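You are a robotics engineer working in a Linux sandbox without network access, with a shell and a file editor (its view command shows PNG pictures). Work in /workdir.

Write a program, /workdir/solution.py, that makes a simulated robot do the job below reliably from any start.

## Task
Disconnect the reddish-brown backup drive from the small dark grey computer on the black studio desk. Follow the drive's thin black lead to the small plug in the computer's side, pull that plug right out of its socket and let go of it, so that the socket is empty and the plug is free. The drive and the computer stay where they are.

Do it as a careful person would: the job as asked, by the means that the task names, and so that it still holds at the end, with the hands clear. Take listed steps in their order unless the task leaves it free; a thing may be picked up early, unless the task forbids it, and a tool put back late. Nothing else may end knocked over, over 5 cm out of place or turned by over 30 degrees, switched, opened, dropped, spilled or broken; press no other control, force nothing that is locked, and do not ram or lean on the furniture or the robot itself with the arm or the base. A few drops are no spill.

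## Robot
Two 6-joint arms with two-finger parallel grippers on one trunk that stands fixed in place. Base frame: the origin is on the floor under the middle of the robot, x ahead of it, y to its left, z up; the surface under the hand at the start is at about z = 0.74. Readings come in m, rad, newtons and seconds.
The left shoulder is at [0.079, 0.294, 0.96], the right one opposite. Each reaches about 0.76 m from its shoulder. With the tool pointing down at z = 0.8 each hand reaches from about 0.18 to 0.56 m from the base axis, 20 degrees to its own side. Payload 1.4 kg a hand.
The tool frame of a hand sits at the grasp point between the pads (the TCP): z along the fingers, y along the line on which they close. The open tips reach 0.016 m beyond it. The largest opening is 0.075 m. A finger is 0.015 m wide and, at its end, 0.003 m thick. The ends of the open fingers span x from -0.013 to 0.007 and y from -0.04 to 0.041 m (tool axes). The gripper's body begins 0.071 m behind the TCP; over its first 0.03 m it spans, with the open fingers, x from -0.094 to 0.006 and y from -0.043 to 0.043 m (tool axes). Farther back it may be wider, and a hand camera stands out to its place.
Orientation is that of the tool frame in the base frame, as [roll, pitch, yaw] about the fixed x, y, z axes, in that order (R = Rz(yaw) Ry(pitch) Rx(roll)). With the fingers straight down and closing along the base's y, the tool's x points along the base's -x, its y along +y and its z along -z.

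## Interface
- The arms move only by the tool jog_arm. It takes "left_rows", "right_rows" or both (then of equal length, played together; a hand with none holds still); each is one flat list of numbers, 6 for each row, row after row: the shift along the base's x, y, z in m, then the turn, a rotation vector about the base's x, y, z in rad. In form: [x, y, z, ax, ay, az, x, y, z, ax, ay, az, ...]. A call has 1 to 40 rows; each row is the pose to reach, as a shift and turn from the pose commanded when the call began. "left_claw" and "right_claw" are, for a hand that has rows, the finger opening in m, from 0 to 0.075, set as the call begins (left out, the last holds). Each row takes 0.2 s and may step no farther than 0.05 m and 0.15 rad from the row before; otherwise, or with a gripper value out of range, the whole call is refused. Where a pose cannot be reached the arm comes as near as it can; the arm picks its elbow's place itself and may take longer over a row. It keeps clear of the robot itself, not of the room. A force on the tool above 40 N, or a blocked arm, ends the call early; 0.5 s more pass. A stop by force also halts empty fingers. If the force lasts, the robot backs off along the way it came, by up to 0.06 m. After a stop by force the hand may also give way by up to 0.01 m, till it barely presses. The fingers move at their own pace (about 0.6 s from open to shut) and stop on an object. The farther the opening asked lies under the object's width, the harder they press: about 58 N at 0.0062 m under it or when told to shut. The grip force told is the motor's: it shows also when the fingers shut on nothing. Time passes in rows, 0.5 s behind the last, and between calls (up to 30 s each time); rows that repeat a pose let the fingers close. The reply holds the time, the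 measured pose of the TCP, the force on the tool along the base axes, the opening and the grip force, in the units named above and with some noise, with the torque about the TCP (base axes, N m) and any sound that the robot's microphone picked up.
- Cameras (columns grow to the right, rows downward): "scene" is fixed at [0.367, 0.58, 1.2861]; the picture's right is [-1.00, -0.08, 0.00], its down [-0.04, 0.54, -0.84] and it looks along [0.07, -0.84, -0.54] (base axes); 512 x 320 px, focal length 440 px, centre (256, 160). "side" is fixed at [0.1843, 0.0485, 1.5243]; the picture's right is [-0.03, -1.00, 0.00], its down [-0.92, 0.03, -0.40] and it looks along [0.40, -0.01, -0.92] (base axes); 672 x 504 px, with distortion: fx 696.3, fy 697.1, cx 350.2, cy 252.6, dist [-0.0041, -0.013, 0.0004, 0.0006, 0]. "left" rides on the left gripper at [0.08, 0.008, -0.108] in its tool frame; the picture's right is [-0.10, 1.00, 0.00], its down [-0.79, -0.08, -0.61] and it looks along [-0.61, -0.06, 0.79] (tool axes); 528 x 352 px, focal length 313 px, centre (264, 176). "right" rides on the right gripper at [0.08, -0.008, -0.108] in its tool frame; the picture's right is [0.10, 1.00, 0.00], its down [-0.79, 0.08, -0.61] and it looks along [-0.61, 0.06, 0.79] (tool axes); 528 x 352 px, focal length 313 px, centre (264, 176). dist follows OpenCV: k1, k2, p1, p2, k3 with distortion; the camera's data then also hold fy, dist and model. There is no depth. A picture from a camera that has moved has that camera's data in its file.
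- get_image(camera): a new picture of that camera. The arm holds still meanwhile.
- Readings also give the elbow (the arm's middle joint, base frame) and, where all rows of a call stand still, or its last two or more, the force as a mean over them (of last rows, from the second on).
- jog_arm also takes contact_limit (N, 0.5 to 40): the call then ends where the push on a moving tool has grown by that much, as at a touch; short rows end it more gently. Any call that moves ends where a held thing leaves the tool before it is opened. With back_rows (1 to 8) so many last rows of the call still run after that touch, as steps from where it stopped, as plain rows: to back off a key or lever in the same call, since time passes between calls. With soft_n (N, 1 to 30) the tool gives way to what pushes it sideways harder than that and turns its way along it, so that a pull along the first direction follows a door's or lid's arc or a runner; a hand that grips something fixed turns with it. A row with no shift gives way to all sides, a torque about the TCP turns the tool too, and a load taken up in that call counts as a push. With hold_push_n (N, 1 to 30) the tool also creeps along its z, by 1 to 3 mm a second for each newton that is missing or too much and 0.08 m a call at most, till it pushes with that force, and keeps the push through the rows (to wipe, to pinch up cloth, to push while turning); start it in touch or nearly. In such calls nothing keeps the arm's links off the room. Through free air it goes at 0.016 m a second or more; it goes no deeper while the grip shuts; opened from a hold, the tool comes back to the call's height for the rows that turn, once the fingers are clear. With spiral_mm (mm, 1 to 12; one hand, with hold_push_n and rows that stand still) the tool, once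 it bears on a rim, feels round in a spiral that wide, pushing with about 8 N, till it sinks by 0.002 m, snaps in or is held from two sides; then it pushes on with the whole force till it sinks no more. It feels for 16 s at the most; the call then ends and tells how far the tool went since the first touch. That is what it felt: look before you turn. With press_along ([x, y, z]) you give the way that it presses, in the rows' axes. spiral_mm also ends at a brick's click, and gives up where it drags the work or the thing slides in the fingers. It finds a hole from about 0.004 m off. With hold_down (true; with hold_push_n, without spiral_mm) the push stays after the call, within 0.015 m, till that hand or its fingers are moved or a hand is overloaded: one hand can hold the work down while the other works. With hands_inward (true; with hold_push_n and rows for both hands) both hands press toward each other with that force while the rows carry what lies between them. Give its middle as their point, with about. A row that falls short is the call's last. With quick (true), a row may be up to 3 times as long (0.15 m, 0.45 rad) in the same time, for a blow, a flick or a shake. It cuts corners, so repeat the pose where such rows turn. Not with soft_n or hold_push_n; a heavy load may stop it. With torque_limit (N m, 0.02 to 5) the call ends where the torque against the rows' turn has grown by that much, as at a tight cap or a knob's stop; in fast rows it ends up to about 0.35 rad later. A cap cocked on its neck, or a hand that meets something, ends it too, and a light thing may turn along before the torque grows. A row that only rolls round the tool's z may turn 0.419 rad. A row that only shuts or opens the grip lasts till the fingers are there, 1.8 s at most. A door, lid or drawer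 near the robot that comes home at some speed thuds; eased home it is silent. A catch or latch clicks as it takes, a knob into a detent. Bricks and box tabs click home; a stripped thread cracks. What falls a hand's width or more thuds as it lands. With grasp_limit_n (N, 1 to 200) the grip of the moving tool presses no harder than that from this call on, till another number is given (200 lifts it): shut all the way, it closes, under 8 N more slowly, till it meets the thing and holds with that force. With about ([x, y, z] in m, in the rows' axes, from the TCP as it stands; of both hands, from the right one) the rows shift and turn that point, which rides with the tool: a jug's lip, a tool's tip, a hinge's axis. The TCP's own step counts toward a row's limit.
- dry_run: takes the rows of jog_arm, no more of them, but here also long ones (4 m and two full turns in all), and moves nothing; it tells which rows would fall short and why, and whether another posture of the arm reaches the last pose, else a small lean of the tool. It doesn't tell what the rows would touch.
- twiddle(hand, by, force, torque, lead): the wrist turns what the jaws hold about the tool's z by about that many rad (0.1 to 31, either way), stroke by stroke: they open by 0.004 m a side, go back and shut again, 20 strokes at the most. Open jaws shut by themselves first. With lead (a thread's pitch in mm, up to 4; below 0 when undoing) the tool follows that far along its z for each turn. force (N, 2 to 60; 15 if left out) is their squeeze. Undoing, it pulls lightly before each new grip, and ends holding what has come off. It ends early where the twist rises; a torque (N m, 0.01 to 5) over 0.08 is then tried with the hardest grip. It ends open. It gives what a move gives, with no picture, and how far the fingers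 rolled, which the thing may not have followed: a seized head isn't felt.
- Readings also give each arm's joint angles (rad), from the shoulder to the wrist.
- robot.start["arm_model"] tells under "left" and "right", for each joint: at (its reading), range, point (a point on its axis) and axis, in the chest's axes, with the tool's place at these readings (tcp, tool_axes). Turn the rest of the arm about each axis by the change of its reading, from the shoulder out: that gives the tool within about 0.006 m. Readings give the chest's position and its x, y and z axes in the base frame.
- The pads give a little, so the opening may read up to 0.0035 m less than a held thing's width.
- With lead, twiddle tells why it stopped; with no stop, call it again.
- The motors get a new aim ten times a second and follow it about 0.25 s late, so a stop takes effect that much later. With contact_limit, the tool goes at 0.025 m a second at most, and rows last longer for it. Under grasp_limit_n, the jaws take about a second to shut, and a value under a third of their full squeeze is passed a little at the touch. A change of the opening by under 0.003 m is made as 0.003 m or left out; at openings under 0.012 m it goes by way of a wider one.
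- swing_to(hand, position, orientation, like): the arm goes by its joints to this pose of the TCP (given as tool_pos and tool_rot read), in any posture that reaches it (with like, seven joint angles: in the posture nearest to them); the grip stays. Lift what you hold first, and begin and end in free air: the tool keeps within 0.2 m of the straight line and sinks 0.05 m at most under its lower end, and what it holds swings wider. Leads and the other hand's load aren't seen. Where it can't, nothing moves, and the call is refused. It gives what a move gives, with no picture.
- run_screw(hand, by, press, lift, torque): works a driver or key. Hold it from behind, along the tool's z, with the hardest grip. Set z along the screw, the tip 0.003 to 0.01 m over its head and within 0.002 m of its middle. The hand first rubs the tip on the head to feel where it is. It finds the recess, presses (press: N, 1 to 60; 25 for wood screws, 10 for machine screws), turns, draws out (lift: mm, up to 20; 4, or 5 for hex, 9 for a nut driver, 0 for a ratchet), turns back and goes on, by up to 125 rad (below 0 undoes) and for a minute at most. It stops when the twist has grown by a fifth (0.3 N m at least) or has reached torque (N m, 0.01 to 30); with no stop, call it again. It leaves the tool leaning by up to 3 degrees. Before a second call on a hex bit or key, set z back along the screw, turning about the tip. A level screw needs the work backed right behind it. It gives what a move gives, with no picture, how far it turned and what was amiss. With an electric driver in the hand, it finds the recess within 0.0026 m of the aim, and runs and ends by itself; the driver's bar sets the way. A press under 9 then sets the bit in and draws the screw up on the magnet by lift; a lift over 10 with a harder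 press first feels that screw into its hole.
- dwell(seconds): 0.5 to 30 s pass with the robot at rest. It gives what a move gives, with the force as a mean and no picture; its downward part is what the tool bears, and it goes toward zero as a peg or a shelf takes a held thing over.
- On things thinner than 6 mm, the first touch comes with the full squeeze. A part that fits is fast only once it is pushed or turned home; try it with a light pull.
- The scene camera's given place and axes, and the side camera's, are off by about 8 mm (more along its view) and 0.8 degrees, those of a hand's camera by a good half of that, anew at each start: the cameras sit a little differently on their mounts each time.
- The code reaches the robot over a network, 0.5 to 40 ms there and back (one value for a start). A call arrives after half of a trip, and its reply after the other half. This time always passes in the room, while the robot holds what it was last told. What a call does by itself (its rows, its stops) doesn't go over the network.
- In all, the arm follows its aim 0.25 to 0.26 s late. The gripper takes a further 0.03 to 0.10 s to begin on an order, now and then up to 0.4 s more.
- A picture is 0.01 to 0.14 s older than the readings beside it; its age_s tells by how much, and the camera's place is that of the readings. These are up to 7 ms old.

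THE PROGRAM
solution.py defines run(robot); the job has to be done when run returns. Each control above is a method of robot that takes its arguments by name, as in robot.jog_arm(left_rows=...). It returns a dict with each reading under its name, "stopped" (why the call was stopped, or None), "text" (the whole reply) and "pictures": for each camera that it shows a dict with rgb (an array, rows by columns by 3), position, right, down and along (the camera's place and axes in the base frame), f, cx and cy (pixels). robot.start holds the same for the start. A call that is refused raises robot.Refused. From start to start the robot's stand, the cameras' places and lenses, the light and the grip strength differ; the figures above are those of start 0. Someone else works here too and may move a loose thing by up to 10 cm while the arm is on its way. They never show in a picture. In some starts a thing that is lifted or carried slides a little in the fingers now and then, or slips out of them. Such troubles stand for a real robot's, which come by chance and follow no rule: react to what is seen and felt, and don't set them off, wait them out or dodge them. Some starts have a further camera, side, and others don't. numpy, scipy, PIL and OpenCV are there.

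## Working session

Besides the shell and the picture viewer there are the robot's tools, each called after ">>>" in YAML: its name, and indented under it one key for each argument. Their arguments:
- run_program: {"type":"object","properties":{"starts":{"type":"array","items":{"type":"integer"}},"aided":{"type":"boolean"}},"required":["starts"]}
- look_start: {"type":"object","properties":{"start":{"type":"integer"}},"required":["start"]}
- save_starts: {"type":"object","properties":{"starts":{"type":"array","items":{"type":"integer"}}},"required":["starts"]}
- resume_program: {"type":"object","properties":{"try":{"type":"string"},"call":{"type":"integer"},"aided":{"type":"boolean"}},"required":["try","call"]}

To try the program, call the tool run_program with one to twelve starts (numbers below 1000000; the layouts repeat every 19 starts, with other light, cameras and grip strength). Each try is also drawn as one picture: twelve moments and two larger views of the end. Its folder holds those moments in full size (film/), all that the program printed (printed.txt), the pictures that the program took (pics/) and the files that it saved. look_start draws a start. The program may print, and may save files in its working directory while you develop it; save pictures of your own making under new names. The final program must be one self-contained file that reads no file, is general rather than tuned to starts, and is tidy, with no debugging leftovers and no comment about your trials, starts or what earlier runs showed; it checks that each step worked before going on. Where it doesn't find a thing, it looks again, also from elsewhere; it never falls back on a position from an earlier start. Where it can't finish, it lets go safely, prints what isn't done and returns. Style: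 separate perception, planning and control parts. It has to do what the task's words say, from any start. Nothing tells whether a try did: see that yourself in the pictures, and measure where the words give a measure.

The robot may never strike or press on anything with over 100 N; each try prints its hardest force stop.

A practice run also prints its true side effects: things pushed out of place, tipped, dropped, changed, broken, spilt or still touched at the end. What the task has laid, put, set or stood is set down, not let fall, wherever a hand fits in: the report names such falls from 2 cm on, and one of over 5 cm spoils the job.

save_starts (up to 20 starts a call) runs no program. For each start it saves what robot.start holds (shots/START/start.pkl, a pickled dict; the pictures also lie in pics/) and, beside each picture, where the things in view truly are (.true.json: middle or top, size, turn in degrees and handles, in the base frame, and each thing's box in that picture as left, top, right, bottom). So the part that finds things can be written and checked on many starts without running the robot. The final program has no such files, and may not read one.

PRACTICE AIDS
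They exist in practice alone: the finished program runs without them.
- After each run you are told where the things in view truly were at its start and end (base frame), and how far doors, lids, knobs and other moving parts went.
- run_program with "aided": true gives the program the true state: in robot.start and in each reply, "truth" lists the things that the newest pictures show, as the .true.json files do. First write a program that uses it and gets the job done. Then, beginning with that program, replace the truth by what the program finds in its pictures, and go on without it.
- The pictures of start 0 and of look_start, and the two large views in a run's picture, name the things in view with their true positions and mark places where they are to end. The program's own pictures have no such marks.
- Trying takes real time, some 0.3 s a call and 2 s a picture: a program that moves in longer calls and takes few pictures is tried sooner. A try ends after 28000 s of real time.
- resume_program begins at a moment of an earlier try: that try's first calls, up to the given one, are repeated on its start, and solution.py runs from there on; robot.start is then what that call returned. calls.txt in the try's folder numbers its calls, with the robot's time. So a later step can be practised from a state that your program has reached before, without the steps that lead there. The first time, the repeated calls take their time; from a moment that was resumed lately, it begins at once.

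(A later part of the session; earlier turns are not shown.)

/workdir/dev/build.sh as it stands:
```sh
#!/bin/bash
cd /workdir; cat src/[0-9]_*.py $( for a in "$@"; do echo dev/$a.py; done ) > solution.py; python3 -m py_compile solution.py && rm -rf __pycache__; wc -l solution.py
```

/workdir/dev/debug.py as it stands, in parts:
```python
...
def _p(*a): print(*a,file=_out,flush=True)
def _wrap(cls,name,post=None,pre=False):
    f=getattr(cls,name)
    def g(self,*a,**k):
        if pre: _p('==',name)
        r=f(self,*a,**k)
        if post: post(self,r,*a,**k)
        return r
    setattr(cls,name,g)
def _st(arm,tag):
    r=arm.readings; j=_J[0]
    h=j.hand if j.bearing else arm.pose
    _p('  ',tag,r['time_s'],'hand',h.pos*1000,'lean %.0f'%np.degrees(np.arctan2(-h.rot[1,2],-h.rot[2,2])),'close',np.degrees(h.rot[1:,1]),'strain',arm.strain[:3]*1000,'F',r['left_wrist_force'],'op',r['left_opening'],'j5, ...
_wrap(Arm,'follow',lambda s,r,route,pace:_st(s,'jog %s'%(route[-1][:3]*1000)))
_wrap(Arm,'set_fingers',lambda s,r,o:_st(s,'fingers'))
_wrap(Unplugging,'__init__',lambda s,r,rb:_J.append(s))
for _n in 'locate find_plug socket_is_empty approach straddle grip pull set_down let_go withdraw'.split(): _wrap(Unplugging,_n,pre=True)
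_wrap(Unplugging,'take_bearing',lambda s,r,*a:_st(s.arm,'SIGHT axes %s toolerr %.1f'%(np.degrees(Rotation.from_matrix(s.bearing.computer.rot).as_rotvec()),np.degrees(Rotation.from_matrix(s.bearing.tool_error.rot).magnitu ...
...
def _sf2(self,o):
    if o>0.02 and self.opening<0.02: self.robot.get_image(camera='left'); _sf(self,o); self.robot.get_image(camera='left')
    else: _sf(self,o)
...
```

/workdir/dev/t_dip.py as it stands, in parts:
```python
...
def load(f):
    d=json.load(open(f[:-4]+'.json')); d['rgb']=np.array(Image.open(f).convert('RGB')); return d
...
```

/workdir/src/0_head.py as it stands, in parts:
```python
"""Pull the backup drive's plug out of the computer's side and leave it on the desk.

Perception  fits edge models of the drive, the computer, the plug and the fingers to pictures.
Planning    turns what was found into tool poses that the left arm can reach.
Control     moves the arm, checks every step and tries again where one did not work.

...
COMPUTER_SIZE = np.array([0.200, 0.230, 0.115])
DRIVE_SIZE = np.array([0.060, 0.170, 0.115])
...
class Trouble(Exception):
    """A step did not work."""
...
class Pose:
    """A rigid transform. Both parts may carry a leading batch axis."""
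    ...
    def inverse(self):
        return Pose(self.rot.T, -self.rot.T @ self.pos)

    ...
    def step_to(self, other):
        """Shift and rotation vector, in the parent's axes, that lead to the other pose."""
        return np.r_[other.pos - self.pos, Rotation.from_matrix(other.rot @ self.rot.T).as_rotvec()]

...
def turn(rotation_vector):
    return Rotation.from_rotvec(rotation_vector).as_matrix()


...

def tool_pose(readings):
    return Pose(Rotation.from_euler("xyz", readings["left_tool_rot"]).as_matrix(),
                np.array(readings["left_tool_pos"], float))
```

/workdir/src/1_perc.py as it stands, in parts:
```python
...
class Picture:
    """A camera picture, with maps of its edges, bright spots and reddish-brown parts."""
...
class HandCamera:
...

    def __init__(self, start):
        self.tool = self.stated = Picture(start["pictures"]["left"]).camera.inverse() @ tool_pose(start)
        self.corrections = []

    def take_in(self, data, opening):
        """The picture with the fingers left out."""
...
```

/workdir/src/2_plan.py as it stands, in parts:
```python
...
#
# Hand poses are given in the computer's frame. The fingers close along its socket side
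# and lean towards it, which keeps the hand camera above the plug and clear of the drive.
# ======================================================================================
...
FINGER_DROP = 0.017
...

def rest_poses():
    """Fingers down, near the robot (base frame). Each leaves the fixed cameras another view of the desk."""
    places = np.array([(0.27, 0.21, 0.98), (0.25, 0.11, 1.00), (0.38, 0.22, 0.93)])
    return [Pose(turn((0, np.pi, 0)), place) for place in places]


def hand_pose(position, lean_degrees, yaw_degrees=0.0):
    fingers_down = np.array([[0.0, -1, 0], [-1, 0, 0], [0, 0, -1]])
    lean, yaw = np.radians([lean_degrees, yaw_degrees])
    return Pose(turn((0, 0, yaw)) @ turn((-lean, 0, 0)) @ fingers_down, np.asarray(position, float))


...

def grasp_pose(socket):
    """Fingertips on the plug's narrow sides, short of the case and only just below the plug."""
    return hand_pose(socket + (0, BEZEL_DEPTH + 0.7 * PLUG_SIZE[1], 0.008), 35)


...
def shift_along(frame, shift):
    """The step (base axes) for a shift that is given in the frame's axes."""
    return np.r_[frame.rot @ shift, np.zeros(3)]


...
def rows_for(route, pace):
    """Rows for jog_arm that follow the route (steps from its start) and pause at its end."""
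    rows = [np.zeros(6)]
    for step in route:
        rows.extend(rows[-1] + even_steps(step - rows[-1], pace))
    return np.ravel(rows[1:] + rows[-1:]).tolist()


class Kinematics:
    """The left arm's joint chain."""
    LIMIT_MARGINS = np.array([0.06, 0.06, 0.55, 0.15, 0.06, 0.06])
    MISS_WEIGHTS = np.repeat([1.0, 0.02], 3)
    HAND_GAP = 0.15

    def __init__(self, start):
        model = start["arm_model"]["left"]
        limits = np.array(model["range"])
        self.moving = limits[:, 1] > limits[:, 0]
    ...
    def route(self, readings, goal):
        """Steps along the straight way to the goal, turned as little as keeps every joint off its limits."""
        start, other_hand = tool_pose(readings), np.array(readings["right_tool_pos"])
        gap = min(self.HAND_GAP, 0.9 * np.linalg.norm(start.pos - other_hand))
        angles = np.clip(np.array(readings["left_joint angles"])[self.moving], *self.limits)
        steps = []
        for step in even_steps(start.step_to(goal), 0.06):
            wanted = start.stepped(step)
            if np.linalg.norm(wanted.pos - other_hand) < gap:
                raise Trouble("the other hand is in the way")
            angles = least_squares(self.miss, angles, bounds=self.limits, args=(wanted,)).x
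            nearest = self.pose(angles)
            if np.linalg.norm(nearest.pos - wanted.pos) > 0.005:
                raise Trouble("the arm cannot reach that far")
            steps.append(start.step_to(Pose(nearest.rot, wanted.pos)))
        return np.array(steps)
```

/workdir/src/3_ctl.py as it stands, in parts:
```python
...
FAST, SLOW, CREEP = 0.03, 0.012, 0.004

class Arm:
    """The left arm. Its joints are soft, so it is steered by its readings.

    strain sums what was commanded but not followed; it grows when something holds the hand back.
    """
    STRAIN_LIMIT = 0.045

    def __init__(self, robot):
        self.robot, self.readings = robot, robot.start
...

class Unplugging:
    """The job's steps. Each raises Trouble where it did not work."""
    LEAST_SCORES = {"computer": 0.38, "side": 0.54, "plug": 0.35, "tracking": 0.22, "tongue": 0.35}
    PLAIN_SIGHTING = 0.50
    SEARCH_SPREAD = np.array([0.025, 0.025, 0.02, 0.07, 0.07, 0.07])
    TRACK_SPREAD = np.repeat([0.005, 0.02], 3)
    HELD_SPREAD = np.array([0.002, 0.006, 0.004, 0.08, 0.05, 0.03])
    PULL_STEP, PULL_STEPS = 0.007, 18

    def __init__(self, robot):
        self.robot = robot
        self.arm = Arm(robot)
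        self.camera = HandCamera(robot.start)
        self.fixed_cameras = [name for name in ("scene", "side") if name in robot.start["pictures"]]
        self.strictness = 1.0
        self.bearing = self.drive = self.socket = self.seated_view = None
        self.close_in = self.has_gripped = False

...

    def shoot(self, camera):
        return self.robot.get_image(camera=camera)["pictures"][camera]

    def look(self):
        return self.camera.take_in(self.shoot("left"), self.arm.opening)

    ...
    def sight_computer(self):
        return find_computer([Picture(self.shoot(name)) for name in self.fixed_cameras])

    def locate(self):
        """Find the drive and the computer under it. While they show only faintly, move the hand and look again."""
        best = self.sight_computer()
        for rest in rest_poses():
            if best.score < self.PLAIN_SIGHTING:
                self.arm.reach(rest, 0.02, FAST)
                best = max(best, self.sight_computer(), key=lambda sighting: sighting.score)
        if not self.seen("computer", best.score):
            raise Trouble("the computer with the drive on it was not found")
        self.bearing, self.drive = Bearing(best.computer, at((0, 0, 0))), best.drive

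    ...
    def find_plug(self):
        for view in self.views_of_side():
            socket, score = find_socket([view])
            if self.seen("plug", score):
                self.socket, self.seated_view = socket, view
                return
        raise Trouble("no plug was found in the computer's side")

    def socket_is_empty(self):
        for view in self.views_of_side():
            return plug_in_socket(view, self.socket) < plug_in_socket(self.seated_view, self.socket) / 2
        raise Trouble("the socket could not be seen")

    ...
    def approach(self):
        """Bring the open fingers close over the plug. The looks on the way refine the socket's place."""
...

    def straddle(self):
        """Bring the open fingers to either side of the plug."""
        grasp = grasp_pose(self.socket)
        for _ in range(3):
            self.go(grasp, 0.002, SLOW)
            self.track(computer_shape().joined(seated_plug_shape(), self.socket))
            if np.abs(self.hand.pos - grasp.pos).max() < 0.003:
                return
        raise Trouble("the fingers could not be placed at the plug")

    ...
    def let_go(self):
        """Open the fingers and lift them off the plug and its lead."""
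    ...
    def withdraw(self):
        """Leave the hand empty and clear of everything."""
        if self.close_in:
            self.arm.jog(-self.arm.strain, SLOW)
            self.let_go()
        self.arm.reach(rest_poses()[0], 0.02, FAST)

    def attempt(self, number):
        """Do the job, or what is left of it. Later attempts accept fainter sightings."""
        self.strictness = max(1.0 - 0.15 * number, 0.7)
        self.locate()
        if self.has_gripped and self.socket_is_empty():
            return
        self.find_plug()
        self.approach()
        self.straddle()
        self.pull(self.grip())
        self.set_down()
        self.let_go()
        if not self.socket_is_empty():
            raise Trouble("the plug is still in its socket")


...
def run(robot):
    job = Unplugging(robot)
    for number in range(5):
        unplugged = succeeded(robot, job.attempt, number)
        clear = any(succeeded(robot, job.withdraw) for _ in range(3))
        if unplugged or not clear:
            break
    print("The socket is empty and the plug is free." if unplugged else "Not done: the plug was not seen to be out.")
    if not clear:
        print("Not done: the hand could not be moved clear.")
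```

View /workdir/dev/m.png

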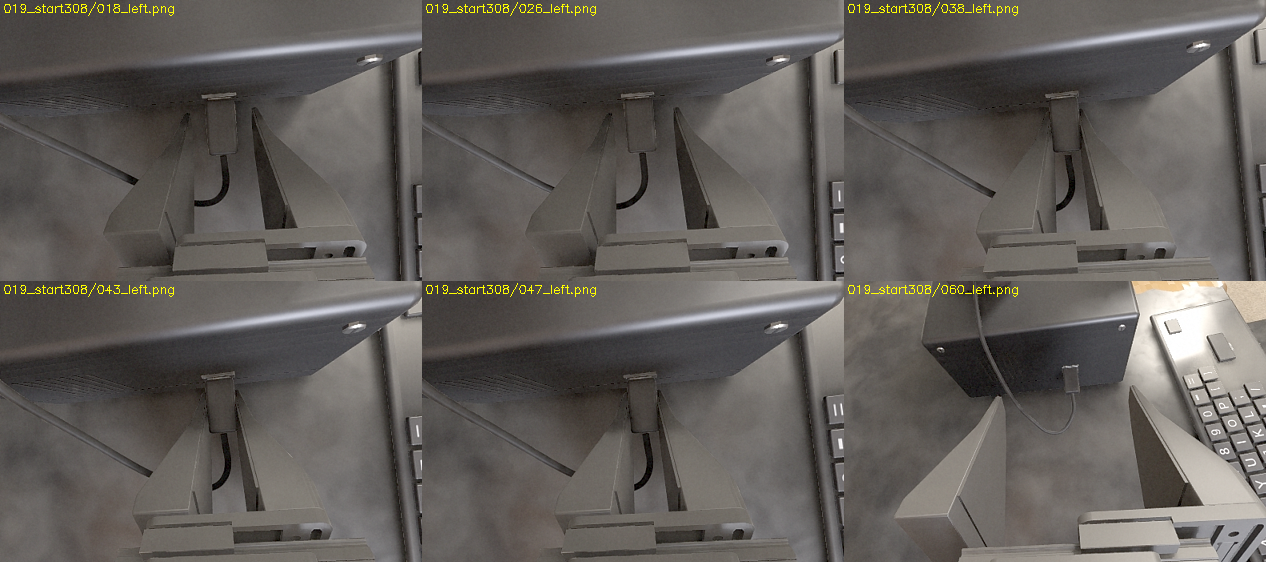

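```bash
cd /workdir && cp -r src dev/src_before_steady && cp solution.py dev/solution_one_hand.py && dev/build.sh debug && for d in runs/01[5-7]*; do [ -f $d/out.txt ] && python3 - "$d" <<'E'
import sys,re
t=open(sys.argv[1]+'/out.txt').read()
if '== pull' in t:
    s=t[t.index('== pull'):].split('==')[1]
    rows=re.findall(r'hand \[(.*?)\].*?F \[(.*?)\]',s)
    print(sys.argv[1][5:],' '.join('%.0f/%.0f'%(float(h.split()[1]),float(f.split(',')[1])) for h,f in rows))
E
done
```

```text
802 solution.py
015_start102 25/-2 26/-4 27/-6 28/-11 49/-3
015_start104 23/-0 24/-4 24/-8 25/-11 26/-12 26/-14 56/-2
015_start107 27/-0 27/-4 28/-6 28/-10 29/-11 30/-14 30/-17 65/-3
015_start19 24/-1 25/-5 26/-6 27/-9 44/-3
015_start206 26/-1 26/-5 27/-8 28/-12 47/-4
015_start207 24/-3 24/-7 25/-9 26/-11 45/-3
016_start107 25/-1 26/-4 27/-5 28/-10 29/-12 29/-14 30/-17 62/-4
016_start15 24/-2 25/-6 26/-9 27/-12 48/-2
016_start16 39/-4 40/-5 41/-9 41/-12 64/-3
016_start18 24/-6 25/-9 25/-12 48/-2 49/-1 51/-1
016_start37 25/-2 26/-4 27/-9 27/-11 28/-15 53/-3
017_start107 25/-2 26/-5 26/-6 27/-9 27/-12 28/-14 29/-18 61/-4
017_start37 22/-3 23/-5 24/-7 24/-11 25/-13 55/-3
```

>>> run_program:
  starts: [308]

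```text
start 308: the program ran to its end; ended at 48 s after 34 calls; force stops 0; side effects: none; picture: runs/020_start308/film.png
truly, at the start (base frame, m): backup drive plug middle [0.535, -0.018, 0.79], turned 81.0 degrees; trackpad middle [0.368, -0.275, 0.744], turned -93.0 degrees; lock key middle [0.4, -0.045, 0.753], slid to -0.0 (shut 0.0, open 0.003); backup start button middle [0.576, -0.22, 0.889], slid to -0.0 (shut 0.0, open 0.003); typing key comma middle [0.346, 0.106, 0.753], slid to -0.0 (shut 0.0, open 0.002); typing key m middle [0.346, 0.128, 0.753], slid to -0.0 (shut 0.0, open 0.002); space bar middle [0.325, 0.16, 0.753], slid to -0.0 (shut 0.0, open 0.003); typing key full stop middle [0.346, 0.085, 0.753], slid to -0.0 (shut 0.0, open 0.002); typing key n middle [0.346, 0.149, 0.753], slid to -0.0 (shut 0.0, open 0.002); typing key k middle [0.366, 0.112, 0.753], slid to -0.0 (shut 0.0, open 0.002); typing key j middle [0.366, 0.134, 0.753], slid to -0.0 (shut 0.0, open 0.002); typing key l middle [0.366, 0.091, 0.753], slid to -0.0 (shut 0.0, open 0.002); typing key solidus middle [0.346, 0.063, 0.753], slid to -0.0 (shut 0.0, open 0.002); typing key b middle [0.346, 0.171, 0.753], slid to -0.0 (shut 0.0, open 0.002); typing key h middle [0.366, 0.155, 0.753], slid to -0.0 (shut 0.0, open 0.002); typing key semicolon middle [0.366, 0.069, 0.753], slid to -0.0 (shut 0.0, open 0.002)
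truly, at the end (base frame, m): backup drive plug middle [0.579, -0.007, 0.748], turned 169.0 degrees; trackpad middle [0.368, -0.275, 0.744], turned -93.0 degrees; lock key middle [0.4, -0.045, 0.753], slid to -0.0 (shut 0.0, open 0.003); backup start button middle [0.576, -0.218, 0.889], slid to -0.0 (shut 0.0, open 0.003); space bar middle [0.325, 0.16, 0.753], slid to -0.0 (shut 0.0, open 0.003); enter key middle [0.357, 0.0, 0.753], slid to -0.0 (shut 0.0, open 0.003); computer middle [0.57, -0.148, 0.797], turned -90.0 degrees; backup drive middle [0.61, -0.168, 0.912], turned -90.0 degrees; typing key m middle [0.346, 0.128, 0.753], slid to -0.0 (shut 0.0, open 0.002); typing key j middle [0.366, 0.134, 0.753], slid to -0.0 (shut 0.0, open 0.002); typing key y middle [0.386, 0.161, 0.753], slid to -0.0 (shut 0.0, open 0.002); typing key comma middle [0.346, 0.106, 0.753], slid to -0.0 (shut 0.0, open 0.002); stream alerts knob middle [0.352, 0.36, 0.779], turned to 135.0 degrees (shut 0.0, open 270.0); typing key u middle [0.386, 0.14, 0.753], slid to -0.0 (shut 0.0, open 0.002); typing key k middle [0.366, 0.112, 0.753], slid to -0.0 (shut 0.0, open 0.002); typing key six middle [0.406, 0.167, 0.753], slid to -0.0 (shut 0.0, open 0.002)
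truly, parts that move: lock key slides from 0 (shut) to 3 (open) mm: -0 at the start, -0 to -0 on the way, -0 at the end; backup start button slides from 0 (shut) to 3 (open) mm: -0 at the start, -0 to -0 on the way, -0 at the end; typing key comma slides from 0 (shut) to 2 (open) mm: -0 at the start, -0 to -0 on the way, -0 at the end; typing key m slides from 0 (shut) to 2 (open) mm: -0 at the start, -0 to -0 on the way, -0 at the end; space bar slides from 0 (shut) to 3 (open) mm: -0 at the start, -0 to -0 on the way, -0 at the end; typing key full stop slides from 0 (shut) to 2 (open) mm: -0 at the start, -0 to -0 on the way, -0 at the end; typing key n slides from 0 (shut) to 2 (open) mm: -0 at the start, -0 to -0 on the way, -0 at the end; typing key k slides from 0 (shut) to 2 (open) mm: -0 at the start, -0 to -0 on the way, -0 at the end
The socket is empty and the plug is free.
```

```bash
cd /workdir && sed -n '/== grip/,/== let_go/p' runs/020_start308/out.txt | cut -c1-220; cat src/3_ctl.py | head -5; wc -l src/*; ls shots | wc -l; python3 - <<'E'
import pickle,glob,numpy as np
np.set_printoptions(suppress=True,precision=3,linewidth=200)
R=[]
for f in sorted(glob.glob('shots/*/start.pkl')):
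    s=pickle.load(open(f,'rb'))
    R.append(np.r_[s['right_tool_pos'],np.abs(s['right_tool_rot']),s['left_tool_pos']])
R=np.array(R); print(R.min(0)); print(R.max(0))
print(s['arm_model']['right']); print(s['right_joint angles'])
E
```

```text
== grip
   fingers 20.8 hand [-35.2  21.3  56.2] lean 35 close [ 0.2 -0.3] strain [-2.7  1.7 -3.7] F [-5.8, 2.2, 1.6] op 0.015 j5,7 0.63 1.993
== pull
   jog [0. 7. 0.] 22.0 hand [-33.7  24.   56.1] lean 35 close [-0.  -0.3] strain [-1.5  4.3  0.1] F [3.3, -2.4, 0.2] op 0.015 j5,7 0.628 1.993
   jog [0. 7. 0.] 23.1 hand [-33.5  24.7  56.3] lean 36 close [-0.3 -0.6] strain [-1.7 10.6 -0.1] F [12.0, -5.7, -0.1] op 0.015 j5,7 0.606 1.997
   jog [0. 7. 0.] 24.2 hand [-33.4  25.5  56. ] lean 36 close [-0.2 -0.7] strain [-1.8 16.8  0.2] F [7.8, -7.3, 0.4] op 0.015 j5,7 0.599 1.995
   jog [0. 7. 0.] 25.4 hand [-33.2  26.1  55.8] lean 37 close [-0.2 -1. ] strain [-1.9 23.2  0.4] F [8.7, -10.6, -0.6] op 0.015 j5,7 0.583 1.993
   jog [0. 7. 0.] 26.5 hand [-33.3  26.9  55.6] lean 37 close [-0.2 -1.2] strain [-1.8 29.4  0.6] F [9.3, -13.0, 0.4] op 0.0154 j5,7 0.567 1.991
   jog [0. 7. 0.] 27.6 hand [-33.6  27.8  55.7] lean 38 close [-0.1 -1.5] strain [-1.5 35.5  0.5] F [10.5, -15.0, 0.1] op 0.0154 j5,7 0.552 1.988
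   jog [0. 7. 0.] 28.8 hand [-33.5  28.6  55. ] lean 38 close [ 0.2 -1.8] strain [-1.6 41.7  1.2] F [11.5, -16.7, 0.2] op 0.0154 j5,7 0.532 1.983
   jog [0. 7. 0.] 29.9 hand [-34.1  30.4  55. ] lean 39 close [ 0.2 -2.1] strain [-1.  46.9  1.2] F [9.2, -19.4, 0.1] op 0.0154 j5,7 0.518 1.977
   jog [0. 7. 0.] 31.1 hand [-23.2  66.1  69.4] lean 39 close [ 1.4 -4.7] strain [-12.   18.2 -13.2] F [6.1, -4.9, 0.8] op 0.0154 j5,7 0.564 1.864
     fit 0.46
     fit 0.54
   SCORE tongue 0.54
   tongue True
== set_down
   jog [ 39.2 -30.4 -34.2] 35.4 hand [ 7.1 46.3 29.9] lean 27 close [ 8.  -7.3] strain [-3.1  7.7 -7.9] F [-6.8, 2.2, 2.6] op 0.0154 j5,7 0.887 1.758
== let_go
# ======================================================================================
# Control
# ======================================================================================

FAST, SLOW, CREEP = 0.03, 0.012, 0.004
   72 src/0_head.py
  319 src/1_perc.py
  107 src/2_plan.py
  266 src/3_ctl.py
  764 total
60
[ 0.255 -0.218  0.901  3.128  0.     3.138  0.258  0.075  0.902]
[ 0.415 -0.065  1.021  3.14   0.012  3.142  0.397  0.213  1.012]
{'at': [0.75241, 0.25587, 0.0, 1.52437, 1.34844, 1.56329, 0.75294], 'range': [[-2.58309, 3.01942], [-1.53589, 2.05949], [0.0, 0.0], [0.03491, 3.05433], [-1.53589, 1.53589], [0.03491, 3.10669], [-2.05949, 2.05949]], 'point': [[0.06, -0.3, -0.0409], [0.0746, -0.2863, 0.0], [0.0746, -0.2863, 0.0], [0.1233, -0.2407, 0.2554], [0.3074, -0.0684, 0.2632], [0.337, -0.0407, 0.1897], [0.3083, -0.0672, 0.1539]], 'axis': [[0.0, 0.0, 1.0], [-0.6834, 0.7301, 0.0], [0.0, 0.0, 0.0], [-0.6834, 0.7301, 0.0], [-0.6834, 0.7301, 0.0], [-0.73, -0.6833, -0.0129], [0.0043, 0.0142, -0.9999]], 'slides': [False, False, False, False, False, False, False], 'tcp': [0.2648, -0.0654, 0.0227], 'tool_axes':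 [[-1.0, 0.0005, -0.0043], [0.0005, 0.9999, 0.0142], [0.0043, 0.0142, -0.9999]]}
[0.752, 0.257, 0.0, 1.524, 1.349, 1.564, 0.752]
```

View /workdir/start0/pics/000_side.png

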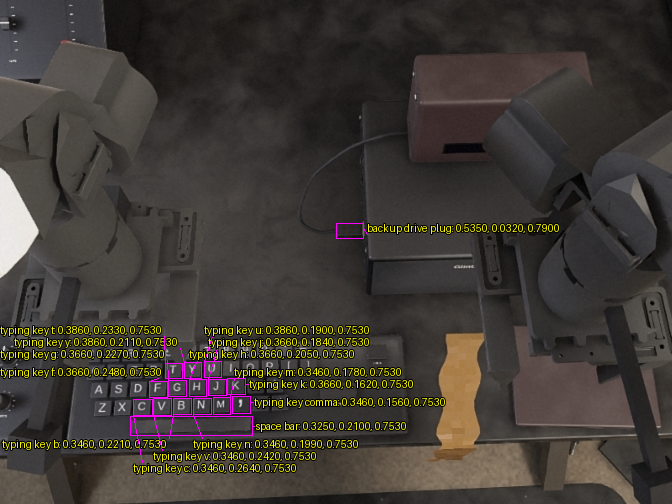

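```bash
cd /workdir && python3 - <<'E'
import re
def sub(path, old, new, count=1):
    t=open(path).read()
    assert t.count(old)>=1, (path, old)
    if count==1: assert t.count(old)==1, (path, old, t.count(old))
    open(path,'w').write(t.replace(old,new))

h,p,pl,c='src/0_head.py','src/1_perc.py','src/2_plan.py','src/3_ctl.py'
sub(h,'''"""Pull the backup drive's plug out of the computer's side and leave it on the desk.

''','''"""Pull the backup drive's plug out of the computer's side and leave it on the desk.

The left hand takes the plug while the right hand holds the computer down.

''')
sub(h,'tool poses that the left arm can reach','tool poses that the arms can reach')
sub(h,'moves the arm, checks','moves the arms, checks')
sub(h,'''def tool_pose(readings):
    return Pose(Rotation.from_euler("xyz", readings["left_tool_rot"]).as_matrix(),
                np.array(readings["left_tool_pos"], float))''','''def tool_pose(readings, side):
    return Pose(Rotation.from_euler("xyz", readings[f"{side}_tool_rot"]).as_matrix(),
                np.array(readings[f"{side}_tool_pos"], float))''')
sub(p,'@ tool_pose(start)','@ tool_pose(start, "left")')

sub(pl,'''# Hand poses are given in the computer's frame. The fingers close along its socket side
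# and lean towards it, which keeps the hand camera above the plug and clear of the drive.''','''# Hand poses are given in the computer's frame. The left fingers close along its socket side
# and lean towards it, which keeps the hand camera above the plug and clear of the drive.''')
sub(pl,'''def rest_poses():''','''def rest_poses(side):''')
sub(pl,'''    return [Pose(turn((0, np.pi, 0)), place) for place in places]''','''    mirror = (1, 1 if side == "left" else -1, 1)
    return [Pose(turn((0, np.pi, 0)), place * mirror) for place in places]''')
sub(pl,'''def grasp_pose(socket):''','''def steadying_pose(drive, height):
    """The right fingertips that high over the bare top before the drive, the hand leaning back from it."""
    bare = max(drive[0] + (COMPUTER_SIZE[0] - DRIVE_SIZE[0]) / 2, 0.07)
    spot = COMPUTER_SIZE * (-0.5, -0.65, 1) + (0.4 * bare, 0, FINGER_DROP + height)
    return hand_pose(spot, -35, -80)


def grasp_pose(socket):''')
sub(pl,'''    """The left arm's joint chain."""''','''    """One arm's joint chain."""''')
sub(pl,'''    def __init__(self, start):
        model = start["arm_model"]["left"]''','''    def __init__(self, start, side):
        self.side, self.other_side = side, "right" if side == "left" else "left"
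        model = start["arm_model"][side]''')
sub(pl,'''        start, other_hand = tool_pose(readings), np.array(readings["right_tool_pos"])''','''        start, other_hand = tool_pose(readings, self.side), tool_pose(readings, self.other_side).pos''')
sub(pl,'''readings["left_joint angles"]''','''readings[f"{self.side}_joint angles"]''')

t=open(c).read()
a=t.index('class Arm:'); b=t.index('class Unplugging:')
t=t[:a]+'''class Body:
    """The robot and its latest readings, which both arms share."""

    def __init__(self, robot):
        self.robot, self.readings = robot, robot.start

    def jog(self, **arguments):
        """Gives the reason where the call was stopped."""
        self.readings = self.robot.jog_arm(**arguments)
        return self.readings["stopped"]

    def shoot(self, camera):
        return self.robot.get_image(camera=camera)["pictures"][camera]


class Arm:
    """One arm. Its joints are soft, so it is steered by its readings.

    strain sums what was commanded but not followed; it grows when something holds the hand back.
    """
    STRAIN_LIMIT = 0.045

    def __init__(self, body, side):
        self.body, self.side = body, side
        self.kinematics = Kinematics(body.robot.start, side)
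        self.clear_strain()

    @property
    def pose(self):
        return tool_pose(self.body.readings, self.side)

    @property
    def opening(self):
        return self.body.readings[f"{self.side}_opening"]

    @property
    def force(self):
        return self.body.readings[f"{self.side}_wrist_force"]

    def clear_strain(self):
        self.strain = np.zeros(6)

    def play(self, rows, **options):
        stopped = self.body.jog(**{f"{self.side}_rows": rows}, **options)
        if stopped:
            self.clear_strain()
            raise Trouble(f"the {self.side} arm was stopped ({stopped})")

    def follow(self, route, pace):
        before = self.pose
        self.play(rows_for(route, pace))
        self.strain = self.strain + route[-1] - before.step_to(self.pose)

    def jog(self, step, pace):
        self.follow([step], pace)

    def reach(self, goal, tolerance, pace):
        """Go through free air to the goal, making up for the joints' friction."""
        self.clear_strain()
        for _ in range(6):
            route = self.kinematics.route(self.body.readings, goal)
            if np.abs(route[-1, :3]).max() < tolerance and np.linalg.norm(route[-1, 3:]) < 0.06:
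                return
            self.follow(route, pace)
            if np.linalg.norm(self.strain[:3]) > self.STRAIN_LIMIT:
                raise Trouble(f"the {self.side} hand does not follow")

    def aim_at(self, goal, pace):
        """Command the goal and no more, so that the hand cannot jump past it when a load goes."""
        self.jog(self.kinematics.route(self.body.readings, goal)[-1] - self.strain, pace)

    def bear_down(self, force):
        """Press straight down, and go on pressing until this arm is moved again."""
        self.play([0.0] * 6 * 15, hold_push_n=force, press_along=[0, 0, -1], hold_down=True)

    def set_fingers(self, opening):
        self.body.jog(**{f"{self.side}_rows": [0.0] * 6 * 5, f"{self.side}_claw": opening})


'''+t[b:]
open(c,'w').write(t)
sub(c,'''        self.robot = robot
        self.arm = Arm(robot)
''','''        self.body = Body(robot)
        self.arm, self.helper = Arm(self.body, "left"), Arm(self.body, "right")
''')
sub(c,'''    def shoot(self, camera):
        return self.robot.get_image(camera=camera)["pictures"][camera]

    def look(self):
        return self.camera.take_in(self.shoot("left")''','''    def look(self):
        return self.camera.take_in(self.body.shoot("left")''')
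sub(c,'Picture(self.shoot(name))','Picture(self.body.shoot(name))')
sub(c,'for rest in rest_poses():','for rest in rest_poses("left"):')
sub(c,'self.close_in = self.has_gripped = False','self.close_in = self.steadying = self.has_gripped = False')
sub(c,'''    PULL_STEP, PULL_STEPS = 0.007, 18
''','''    PULL_STEP, PULL_STEPS = 0.007, 18
    STEADYING_FORCE = 18.0
''')
sub(c,'''    def straddle(self):''','''    def steady(self):
        """Hold the computer down with the right hand, since a tight plug would drag it over the desk."""
        high, low, touching = (self.bearing.computer @ steadying_pose(self.drive, height) for height in (0.06, 0.02, 0))
        self.helper.reach(high, 0.01, FAST)
        self.steadying = True
        self.helper.reach(low, 0.008, SLOW)
        self.helper.bear_down(self.STEADYING_FORCE)
        if self.helper.force[2] < self.STEADYING_FORCE / 2 or np.linalg.norm(self.helper.pose.pos - touching.pos) > 0.035:
            raise Trouble("the right hand does not rest on the computer")

    def stop_steadying(self):
        height = self.helper.pose.pos[2]
        self.helper.jog(shift_along(self.bearing.computer, (0, 0, 0.09)), SLOW)
        if self.helper.pose.pos[2] < height + 0.02:
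            raise Trouble("the right hand did not come up")
        self.steadying = False
        self.helper.reach(rest_poses("right")[0], 0.02, FAST)

    def straddle(self):''')
sub(c,'''        """Leave the hand empty and clear of everything."""''','''        """Leave both hands empty and clear of everything."""''')
sub(c,'''        self.arm.reach(rest_poses()[0], 0.02, FAST)''','''        if self.steadying:
            self.stop_steadying()
        self.arm.reach(rest_poses("left")[0], 0.02, FAST)''')
sub(c,'''        self.approach()
        self.straddle()''','''        self.approach()
        self.steady()
        self.straddle()''')
sub(c,'''        self.let_go()
        if not self.socket_is_empty():''','''        self.let_go()
        self.stop_steadying()
        if not self.socket_is_empty():''')
sub(c,'"Not done: the hand could not be moved clear."','"Not done: the hands could not be moved clear."')

d='dev/debug.py'
sub(d,"r=arm.readings; j=_J[0]\n","""r=arm.body.readings; j=_J[0]
    if arm.side=='right':
        h=j.bearing.computer.inverse()@arm.pose
        _p('   RIGHT',tag,r['time_s'],'rhand',h.pos*1000,'base',arm.pose.pos*1000,'lean %.0f'%np.degrees(np.arccos(-h.rot[2,2])),'strain',arm.strain[:3]*1000,'F',r['right_wrist_force'],'joints',r['right_joint angles'],'comp',j.bearing.computer.pos*1000,'drive',j.drive*1000); return
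""")
sub(d,"r['left_joint angles'][4],r['left_joint angles'][6])","r['left_joint angles'][4],r['left_joint angles'][6],*(('R',np.array(r['right_tool_pos'])*1000,r['right_wrist_force']) if j.steadying else ()))")
sub(d,"_wrap(Unplugging,'__init__'","_wrap(Arm,'bear_down',lambda s,r,f:(_st(s,'bear'),_p(s.body.readings['text'][:300].replace('\\n',' | '))))\n_wrap(Unplugging,'__init__'")
sub(d,"approach straddle","approach steady stop_steadying straddle")
sub(d,"self.robot.get_image(camera='left')","self.body.shoot('left')",2)
E
dev/build.sh debug; cat dev/faults.py
```

```text
863 solution.py
# ---- dev only: injected faults, chosen by the start's first reading ----
_run=run
def run(robot):
    mode=_MODES[tuple(robot.start['left_tool_pos'])]; print('FAULT',mode); done=[]
    G=globals()
    if mode=='noside': robot.start['pictures'].pop('side')
    if mode=='moved':
        f=G['find_computer']
        def g(p):
            r=f(p); c=r.computer
            if not done: done.append(1); c=Pose(c.rot,c.pos+(0.06,-0.08,0))
            return Sighting(c,r.drive,r.score)
        G['find_computer']=g
    if mode=='shallow':
        f=G['grasp_pose']
        def g(s):
            h=f(s)
            if not done: done.append(1); h=Pose(h.rot,h.pos+(0,0.017,0.002))
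            return h
        G['grasp_pose']=g
    if mode=='miss':
        f=G['grasp_pose']
        def g(s):
            h=f(s)
            if not done: done.append(1); h=Pose(h.rot,h.pos+(0,0.0,0.02))
            return h
        G['grasp_pose']=g
    if mode=='drop':
        f=Unplugging.tongue_is_clear
        def g(self,h):
            if not done: done.append(1); self.arm.set_fingers(0.026); self.arm.set_fingers(0.0); self.check_grip()
            return f(self,h)
        Unplugging.tongue_is_clear=g
    if mode=='notongue': Unplugging.LEAST_SCORES['tongue']=5
    _run(robot)
_MODES={(0.3689, 0.1395, 0.9341): 'noside', (0.3005, 0.1472, 0.992): 'moved', (0.2598, 0.0874, 0.9959): 'shallow', (0.3139, 0.1145, 0.9594): 'miss', (0.3604, 0.1611, 0.9421): 'drop', (0.3037, 0.1405, 0.9568): 'notongue'}

_MODES[(0.3076, 0.1326, 0.9822)]='noside'
```

>>> run_program:
  starts: [308]

```text
start 308: the program ran to its end; ended at 72 s after 45 calls; force stops 0; side effects: none; picture: runs/021_start308/film.png
truly, at the start (base frame, m): backup drive plug middle [0.535, -0.018, 0.79], turned 81.0 degrees; trackpad middle [0.368, -0.275, 0.744], turned -93.0 degrees; lock key middle [0.4, -0.045, 0.753], slid to -0.0 (shut 0.0, open 0.003); backup start button middle [0.576, -0.22, 0.889], slid to -0.0 (shut 0.0, open 0.003); typing key comma middle [0.346, 0.106, 0.753], slid to -0.0 (shut 0.0, open 0.002); typing key m middle [0.346, 0.128, 0.753], slid to -0.0 (shut 0.0, open 0.002); space bar middle [0.325, 0.16, 0.753], slid to -0.0 (shut 0.0, open 0.003); typing key full stop middle [0.346, 0.085, 0.753], slid to -0.0 (shut 0.0, open 0.002); typing key n middle [0.346, 0.149, 0.753], slid to -0.0 (shut 0.0, open 0.002); typing key k middle [0.366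, 0.112, 0.753], slid to -0.0 (shut 0.0, open 0.002); typing key j middle [0.366, 0.134, 0.753], slid to -0.0 (shut 0.0, open 0.002); typing key l middle [0.366, 0.091, 0.753], slid to -0.0 (shut 0.0, open 0.002); typing key solidus middle [0.346, 0.063, 0.753], slid to -0.0 (shut 0.0, open 0.002); typing key b middle [0.346, 0.171, 0.753], slid to -0.0 (shut 0.0, open 0.002); typing key h middle [0.366, 0.155, 0.753], slid to -0.0 (shut 0.0, open 0.002); typing key semicolon middle [0.366, 0.069, 0.753], slid to -0.0 (shut 0.0, open 0.002)
truly, at the end (base frame, m): backup drive plug middle [0.573, -0.002, 0.75], turned -179.0 degrees; space bar middle [0.325, 0.16, 0.753], slid to -0.0 (shut 0.0, open 0.003); typing key c middle [0.346, 0.214, 0.753], slid to -0.0 (shut 0.0, open 0.002); typing key v middle [0.346, 0.192, 0.753], slid to -0.0 (shut 0.0, open 0.002); typing key x middle [0.346, 0.235, 0.753], slid to -0.0 (shut 0.0, open 0.002); typing key b middle [0.346, 0.171, 0.753], slid to -0.0 (shut 0.0, open 0.002); typing key n middle [0.346, 0.149, 0.753], slid to -0.0 (shut 0.0, open 0.002); typing key f middle [0.366, 0.198, 0.753], slid to -0.0 (shut 0.0, open 0.002); typing key d middle [0.366, 0.22, 0.753], slid to -0.0 (shut 0.0, open 0.002); typing key g middle [0.366, 0.177, 0.753], slid to -0.0 (shut 0.0, open 0.002); typing key s middle [0.366, 0.241, 0.753], slid to -0.0 (shut 0.0, open 0.002); typing key h middle [0.366, 0.155, 0.753], slid to -0.0 (shut 0.0, open 0.002); typing key m middle [0.346, 0.128, 0.753], slid to -0.0 (shut 0.0, open 0.002); typing key r middle [0.386, 0.204, 0.753], slid to -0.0 (shut 0.0, open 0.002); typing key e middle [0.386, 0.226, 0.753], slid to -0.0 (shut 0.0, open 0.002); typing key t middle [0.386, 0.183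, 0.753], slid to -0.0 (shut 0.0, open 0.002)
truly, parts that move: lock key slides from 0 (shut) to 3 (open) mm: -0 at the start, -0 to -0 on the way, -0 at the end; backup start button slides from 0 (shut) to 3 (open) mm: -0 at the start, -0 to 1.3 on the way, -0 at the end; typing key comma slides from 0 (shut) to 2 (open) mm: -0 at the start, -0 to -0 on the way, -0 at the end; typing key m slides from 0 (shut) to 2 (open) mm: -0 at the start, -0 to -0 on the way, -0 at the end; space bar slides from 0 (shut) to 3 (open) mm: -0 at the start, -0 to -0 on the way, -0 at the end; typing key full stop slides from 0 (shut) to 2 (open) mm: -0 at the start, -0 to -0 on the way, -0 at the end; typing key n slides from 0 (shut) to 2 (open) mm: -0 at the start, -0 to -0 on the way, -0 at the end; typing key k slides from 0 (shut) to 2 (open) mm: -0 at the start, -0 to -0 on the way, -0 at the end
Trouble: the right hand did not come up.
The socket is empty and the plug is free.
```

```bash
cd /workdir && sed -n '/== steady/,$p' runs/021_start308/out.txt | grep -v '^     fit\|SCORE' | cut -c1-300
```

```text
== steady
   RIGHT jog [160.8 -12.   -6.6] 17.7 rhand [ -58.1 -148.   197.2] base [ 508.7 -191.   929.9] lean 35 strain [ 2.7 -1.5 -5.2] F [-2.0, -0.1, 1.6] joints [0.248, 0.36, 0.0, 1.674, 0.492, 1.616, 0.066] comp [567.1 -43.1 732.7] drive [  41.5 -132.6]
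   RIGHT jog [  2.7  -1.5 -45.2] 19.2 rhand [ -53.4 -149.5  150.2] base [ 513.4 -192.5  882.9] lean 35 strain [-2.   0.   1.8] F [-6.6, -1.0, 0.0] joints [0.243, 0.429, 0.0, 1.77, 0.33, 1.611, 0.054] comp [567.1 -43.1 732.7] drive [  41.5 -132.6]
   RIGHT bear 22.8 rhand [ -29.8 -143.1  137.6] base [ 537.  -186.1  870.3] lean 42 strain [-2.   0.   1.8] F [-7.1, -2.6, 15.0] joints [0.239, 0.466, 0.0, 1.831, 0.108, 1.597, 0.056] comp [567.1 -43.1 732.7] drive [  41.5 -132.6]
time_s: 22.8 | left_tool_pos: [0.5302, -0.0073, 0.8153] | left_tool_rot: [-3.086, -0.639, -1.625] | left_wrist_force: [-4.3, 1.6, 1.4] | left_mean force: [-5.47, 1.66, 1.13] | left_wrist_torque: [0.02, 0.05, 0.01] | left_opening: 0.0358 | left_gripper_force: 0.1 | left_joint angles: [0.353, 1.038, 0
== straddle
   jog [  1.9 -12.7 -24.6] 24.1 hand [-32.   22.1  61. ] lean 36 close [ 0.2 -0.8] strain [-3.   0.9 -3. ] F [-6.0, 2.1, 1.7] op 0.0358 j5,7 0.635 1.986 R [ 543.6 -186.6  870.1] [-6.0, -0.2, 15.0]
   jog [-3.   0.9 -3. ] 25.0 hand [-32.9  22.3  58.7] lean 35 close [ 0.2 -0.5] strain [-5.   1.6 -3.6] F [-5.8, 2.6, 1.6] op 0.0358 j5,7 0.641 1.986 R [ 550.  -186.2  870.1] [-10.3, -2.8, 15.9]
   jog [-2.1  0.7 -0.7] 26.0 hand [-32.8  21.9  59.4] lean 35 close [-0.1 -0.1] strain [-7.2  2.7 -5. ] F [1.5, -0.8, 1.3] op 0.0358 j5,7 0.644 1.993 R [ 557.  -187.   870.2] [-7.3, -0.7, 14.4]
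   jog [-2.2  1.1 -1.4] 26.9 hand [-34.3  22.8  57.8] lean 35 close [-0.   0.2] strain [-7.9  2.9 -4.7] F [3.4, -0.9, 0.6] op 0.0358 j5,7 0.649 1.993 R [ 557.  -187.   870.2] [-7.7, 0.0, 15.4]
   SIGHT axes [ 0.   0.  -0.1] toolerr 3.7 26.9 hand [-33.5  23.5  57.4] lean 35 close [0.  0.7] strain [-7.9  2.9 -4.7] F [3.4, -0.9, 0.6] op 0.0358 j5,7 0.649 1.993 R [ 557.  -187.   870.2] [-7.7, 0.0, 15.4]
== grip
   fingers 29.8 hand [-34.3  23.4  56.2] lean 35 close [-0.1  0.7] strain [-7.9  2.9 -4.7] F [4.6, -0.3, 0.8] op 0.015 j5,7 0.642 1.993 R [ 557.1 -187.   870.2] [-8.1, -1.4, 14.3]
== pull
   jog [0. 7. 0.] 30.9 hand [-33.1  26.   56. ] lean 35 close [-0.5  0.5] strain [-1.2  4.4  0.2] F [3.0, -1.6, 1.0] op 0.015 j5,7 0.627 1.995 R [ 557.1 -186.9  870.2] [-6.5, -0.8, 14.3]
   jog [0. 7. 0.] 32.0 hand [-32.8  26.8  56.1] lean 36 close [-0.5  0.3] strain [-1.5 10.6  0.1] F [8.5, -6.5, -0.2] op 0.015 j5,7 0.62 1.993 R [ 557.2 -186.9  870.2] [-7.4, -0.6, 14.6]
   jog [0. 7. 0.] 33.2 hand [-32.8  27.5  55.9] lean 36 close [-0.5 -0.1] strain [-1.5 16.9  0.3] F [10.3, -9.1, -0.9] op 0.015 j5,7 0.597 1.993 R [ 557.2 -186.9  870.2] [-8.1, -0.8, 14.5]
   jog [0. 7. 0.] 34.3 hand [-32.8  28.3  55.6] lean 37 close [-0.6 -0.6] strain [-1.4 23.1  0.6] F [9.8, -11.3, 0.3] op 0.015 j5,7 0.572 1.991 R [ 557.2 -186.9  870.3] [-8.2, -0.6, 14.0]
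   jog [0. 7. 0.] 35.4 hand [-32.8  29.   55.4] lean 37 close [-0.4 -0.6] strain [-1.4 29.4  0.8] F [11.4, -14.3, 0.5] op 0.0154 j5,7 0.564 1.991 R [ 557.2 -186.8  870.3] [-7.5, -1.3, 15.5]
   jog [0. 7. 0.] 36.6 hand [-32.8  29.5  55.6] lean 37 close [-0.4 -0.8] strain [-1.4 35.9  0.6] F [10.0, -14.7, -0.4] op 0.0154 j5,7 0.555 1.99 R [ 557.2 -186.8  870.3] [-8.0, -0.8, 13.8]
   jog [0. 7. 0.] 37.7 hand [-32.5  30.2  55.3] lean 38 close [-0.3 -1.1] strain [-1.7 42.2  0.9] F [11.6, -18.7, -0.2] op 0.0154 j5,7 0.545 1.983 R [ 557.3 -186.7  870.3] [-7.7, -0.4, 14.9]
   jog [0. 7. 0.] 38.9 hand [-32.3  31.   55.1] lean 38 close [ 0.1 -1.8] strain [-1.9 48.4  1.1] F [12.5, -20.6, -0.5] op 0.0154 j5,7 0.524 1.976 R [ 557.3 -186.7  870.4] [-7.5, -1.3, 14.2]
   jog [0. 7. 0.] 40.0 hand [-23.6  68.6  77.6] lean 39 close [ 1.4 -4.3] strain [-10.7  17.9 -21.4] F [4.4, -4.3, 3.2] op 0.0154 j5,7 0.581 1.857 R [ 557.4 -186.7  870.1] [-6.6, 0.0, 14.2]
   tongue True
== set_down
   jog [ 39.2 -32.5 -34.2] 44.4 hand [ 4.9 45.9 32. ] lean 26 close [ 7.9 -6.8] strain [  0.1   8.1 -10. ] F [-7.0, 1.2, 2.6] op 0.0154 j5,7 0.876 1.761 R [ 557.8 -186.4  870.4] [-7.2, -0.5, 13.7]
== let_go
   fingers 46.1 hand [ 0.8 49.2 25.3] lean 25 close [ 8.  -5.4] strain [  0.1   8.1 -10. ] F [-5.3, 2.2, 1.7] op 0.0362 j5,7 0.895 1.759 R [ 557.9 -186.3  870.4] [-6.0, -2.0, 14.4]
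   jog [ 0. 15. 70.] 48.1 hand [-5.  68.3 73.1] lean 24 close [ 7.8 -2.8] strain [ 5.9  4.  12.2] F [-0.2, -0.6, -1.5] op 0.0362 j5,7 1.066 1.733 R [ 558.  -186.3  870.4] [-7.0, -1.0, 13.4]
== stop_steadying
   RIGHT jog [ 0.  0. 90.] 50.4 rhand [ -57.  -152.   152.4] base [ 509.  -195.7  885.5] lean 34 strain [47.   9.4 76.7] F [-0.4, 0.3, -2.2] joints [0.239, 0.428, 0.0, 1.749, 0.379, 1.614, 0.056] comp [566.2 -43.8 733.1] drive [  41.5 -132.6]
== withdraw
== stop_steadying
   RIGHT jog [ 0.  0. 90.] 52.8 rhand [ -55.9 -150.7  242.7] base [ 510.1 -194.4  975.8] lean 34 strain [45.9  8.1 76.4] F [1.2, 1.6, -1.9] joints [0.241, 0.361, 0.0, 1.475, 0.717, 1.614, 0.054] comp [566.2 -43.8 733.1] drive [  41.5 -132.6]
   RIGHT jog [-240.1  -15.6    4.2] 55.5 rhand [-290.  -166.6  253.8] base [ 275.9 -209.9  986.9] lean 1 strain [-5.9 -0.1 -6.9] F [4.1, 0.7, 0.6] joints [0.337, -0.003, 0.0, 1.799, 1.33, 1.574, 0.333] comp [566.2 -43.8 733.1] drive [  41.5 -132.6]
   jog [-291.8  185.2  172.9] 59.1 hand [-289.9  254.2  258.6] lean -0 close [57.2  0.2] strain [ -6.8  -0.9 -11.7] F [2.2, -0.3, 0.8] op 0.0362 j5,7 1.347 0.312
== locate
     find_computer (array([570. , -44.3, 740. ]), array([  40.1, -130.7]), np.float64(0.85))
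== socket_is_empty
   jog [ 263.2 -150.2 -101.7] 65.9 hand [-30.5 107.4 155.4] lean 60 close [ 6.6 -1.7] strain [ 0.5 -2.4 -5.4] F [0.0, 0.8, 1.7] op 0.0362 j5,7 0.984 1.625
   fingers 67.7 hand [-30.9 107.5 154.1] lean 60 close [ 6.4 -1.4] strain [ 0.5 -2.4 -5.4] F [-0.9, -0.1, 1.8] op 0.0749 j5,7 0.979 1.63
   SIGHT axes [ 0.  0. -0.] toolerr 2.5 67.7 hand [-26.2 107.5 165.7] lean 60 close [5.2 0.7] strain [ 0.5 -2.4 -5.4] F [-0.9, -0.1, 1.8] op 0.0749 j5,7 0.979 1.63
     plug_in_socket 0.08
     plug_in_socket 0.59
== withdraw
   jog [-269.1  146.8   85.9] 72.4 hand [-296.1  253.6  244.5] lean -0 close [57.2  0.5] strain [0.8 0.6 7.1] F [0.2, -1.5, 0.4] op 0.0749 j5,7 1.304 0.365
```

View /workdir/runs/021_start308/film.png

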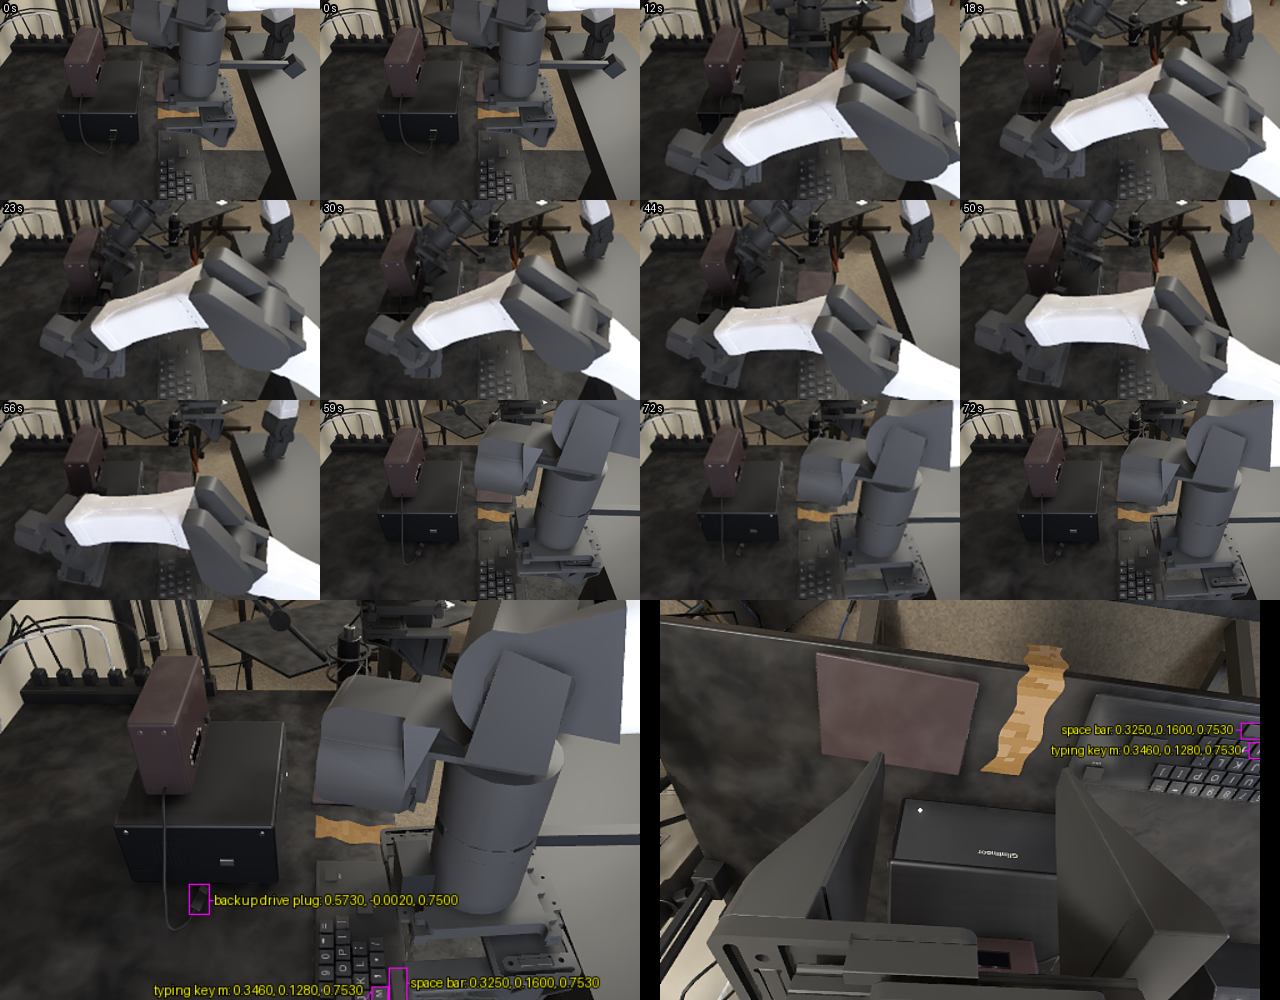

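```bash
cd /workdir && cat > dev/press.py <<'E'
# ---- dev only: pressing experiment ----
def run(robot):
    j=Unplugging(robot); j.locate(); j.find_plug(); j.approach(); h=j.helper
    for lean,ratio in ((35,0.5),(35,0.8),(35,1.1),(28,0.4),(28,0.7)):
        _p('#### lean',lean,'ratio',ratio)
        pose=lambda z:j.bearing.computer@hand_pose((-0.06,-0.15,0.115+0.017+z),-lean,-80)
        h.reach(pose(0.05),0.01,FAST); h.reach(pose(0.008),0.004,SLOW); h.clear_strain()
        back=-pose(0).rot[:,2]*(1,1,0); back/=np.linalg.norm(back); way=ratio*back-(0,0,1); p0=h.pose.pos; tot=np.zeros(6)
        for k in range(7):
            s=np.r_[way*0.012,0,0,0]; h.jog(s,SLOW); tot+=s
            if np.linalg.norm((h.pose.pos-p0)[:2])>0.02 or h.force[2]>17: break
        h.jog(-tot,SLOW)
        h.jog(np.r_[0,0,0.04,0,0,0],SLOW)
E
dev/build.sh debug press
```

```text
876 solution.py
```

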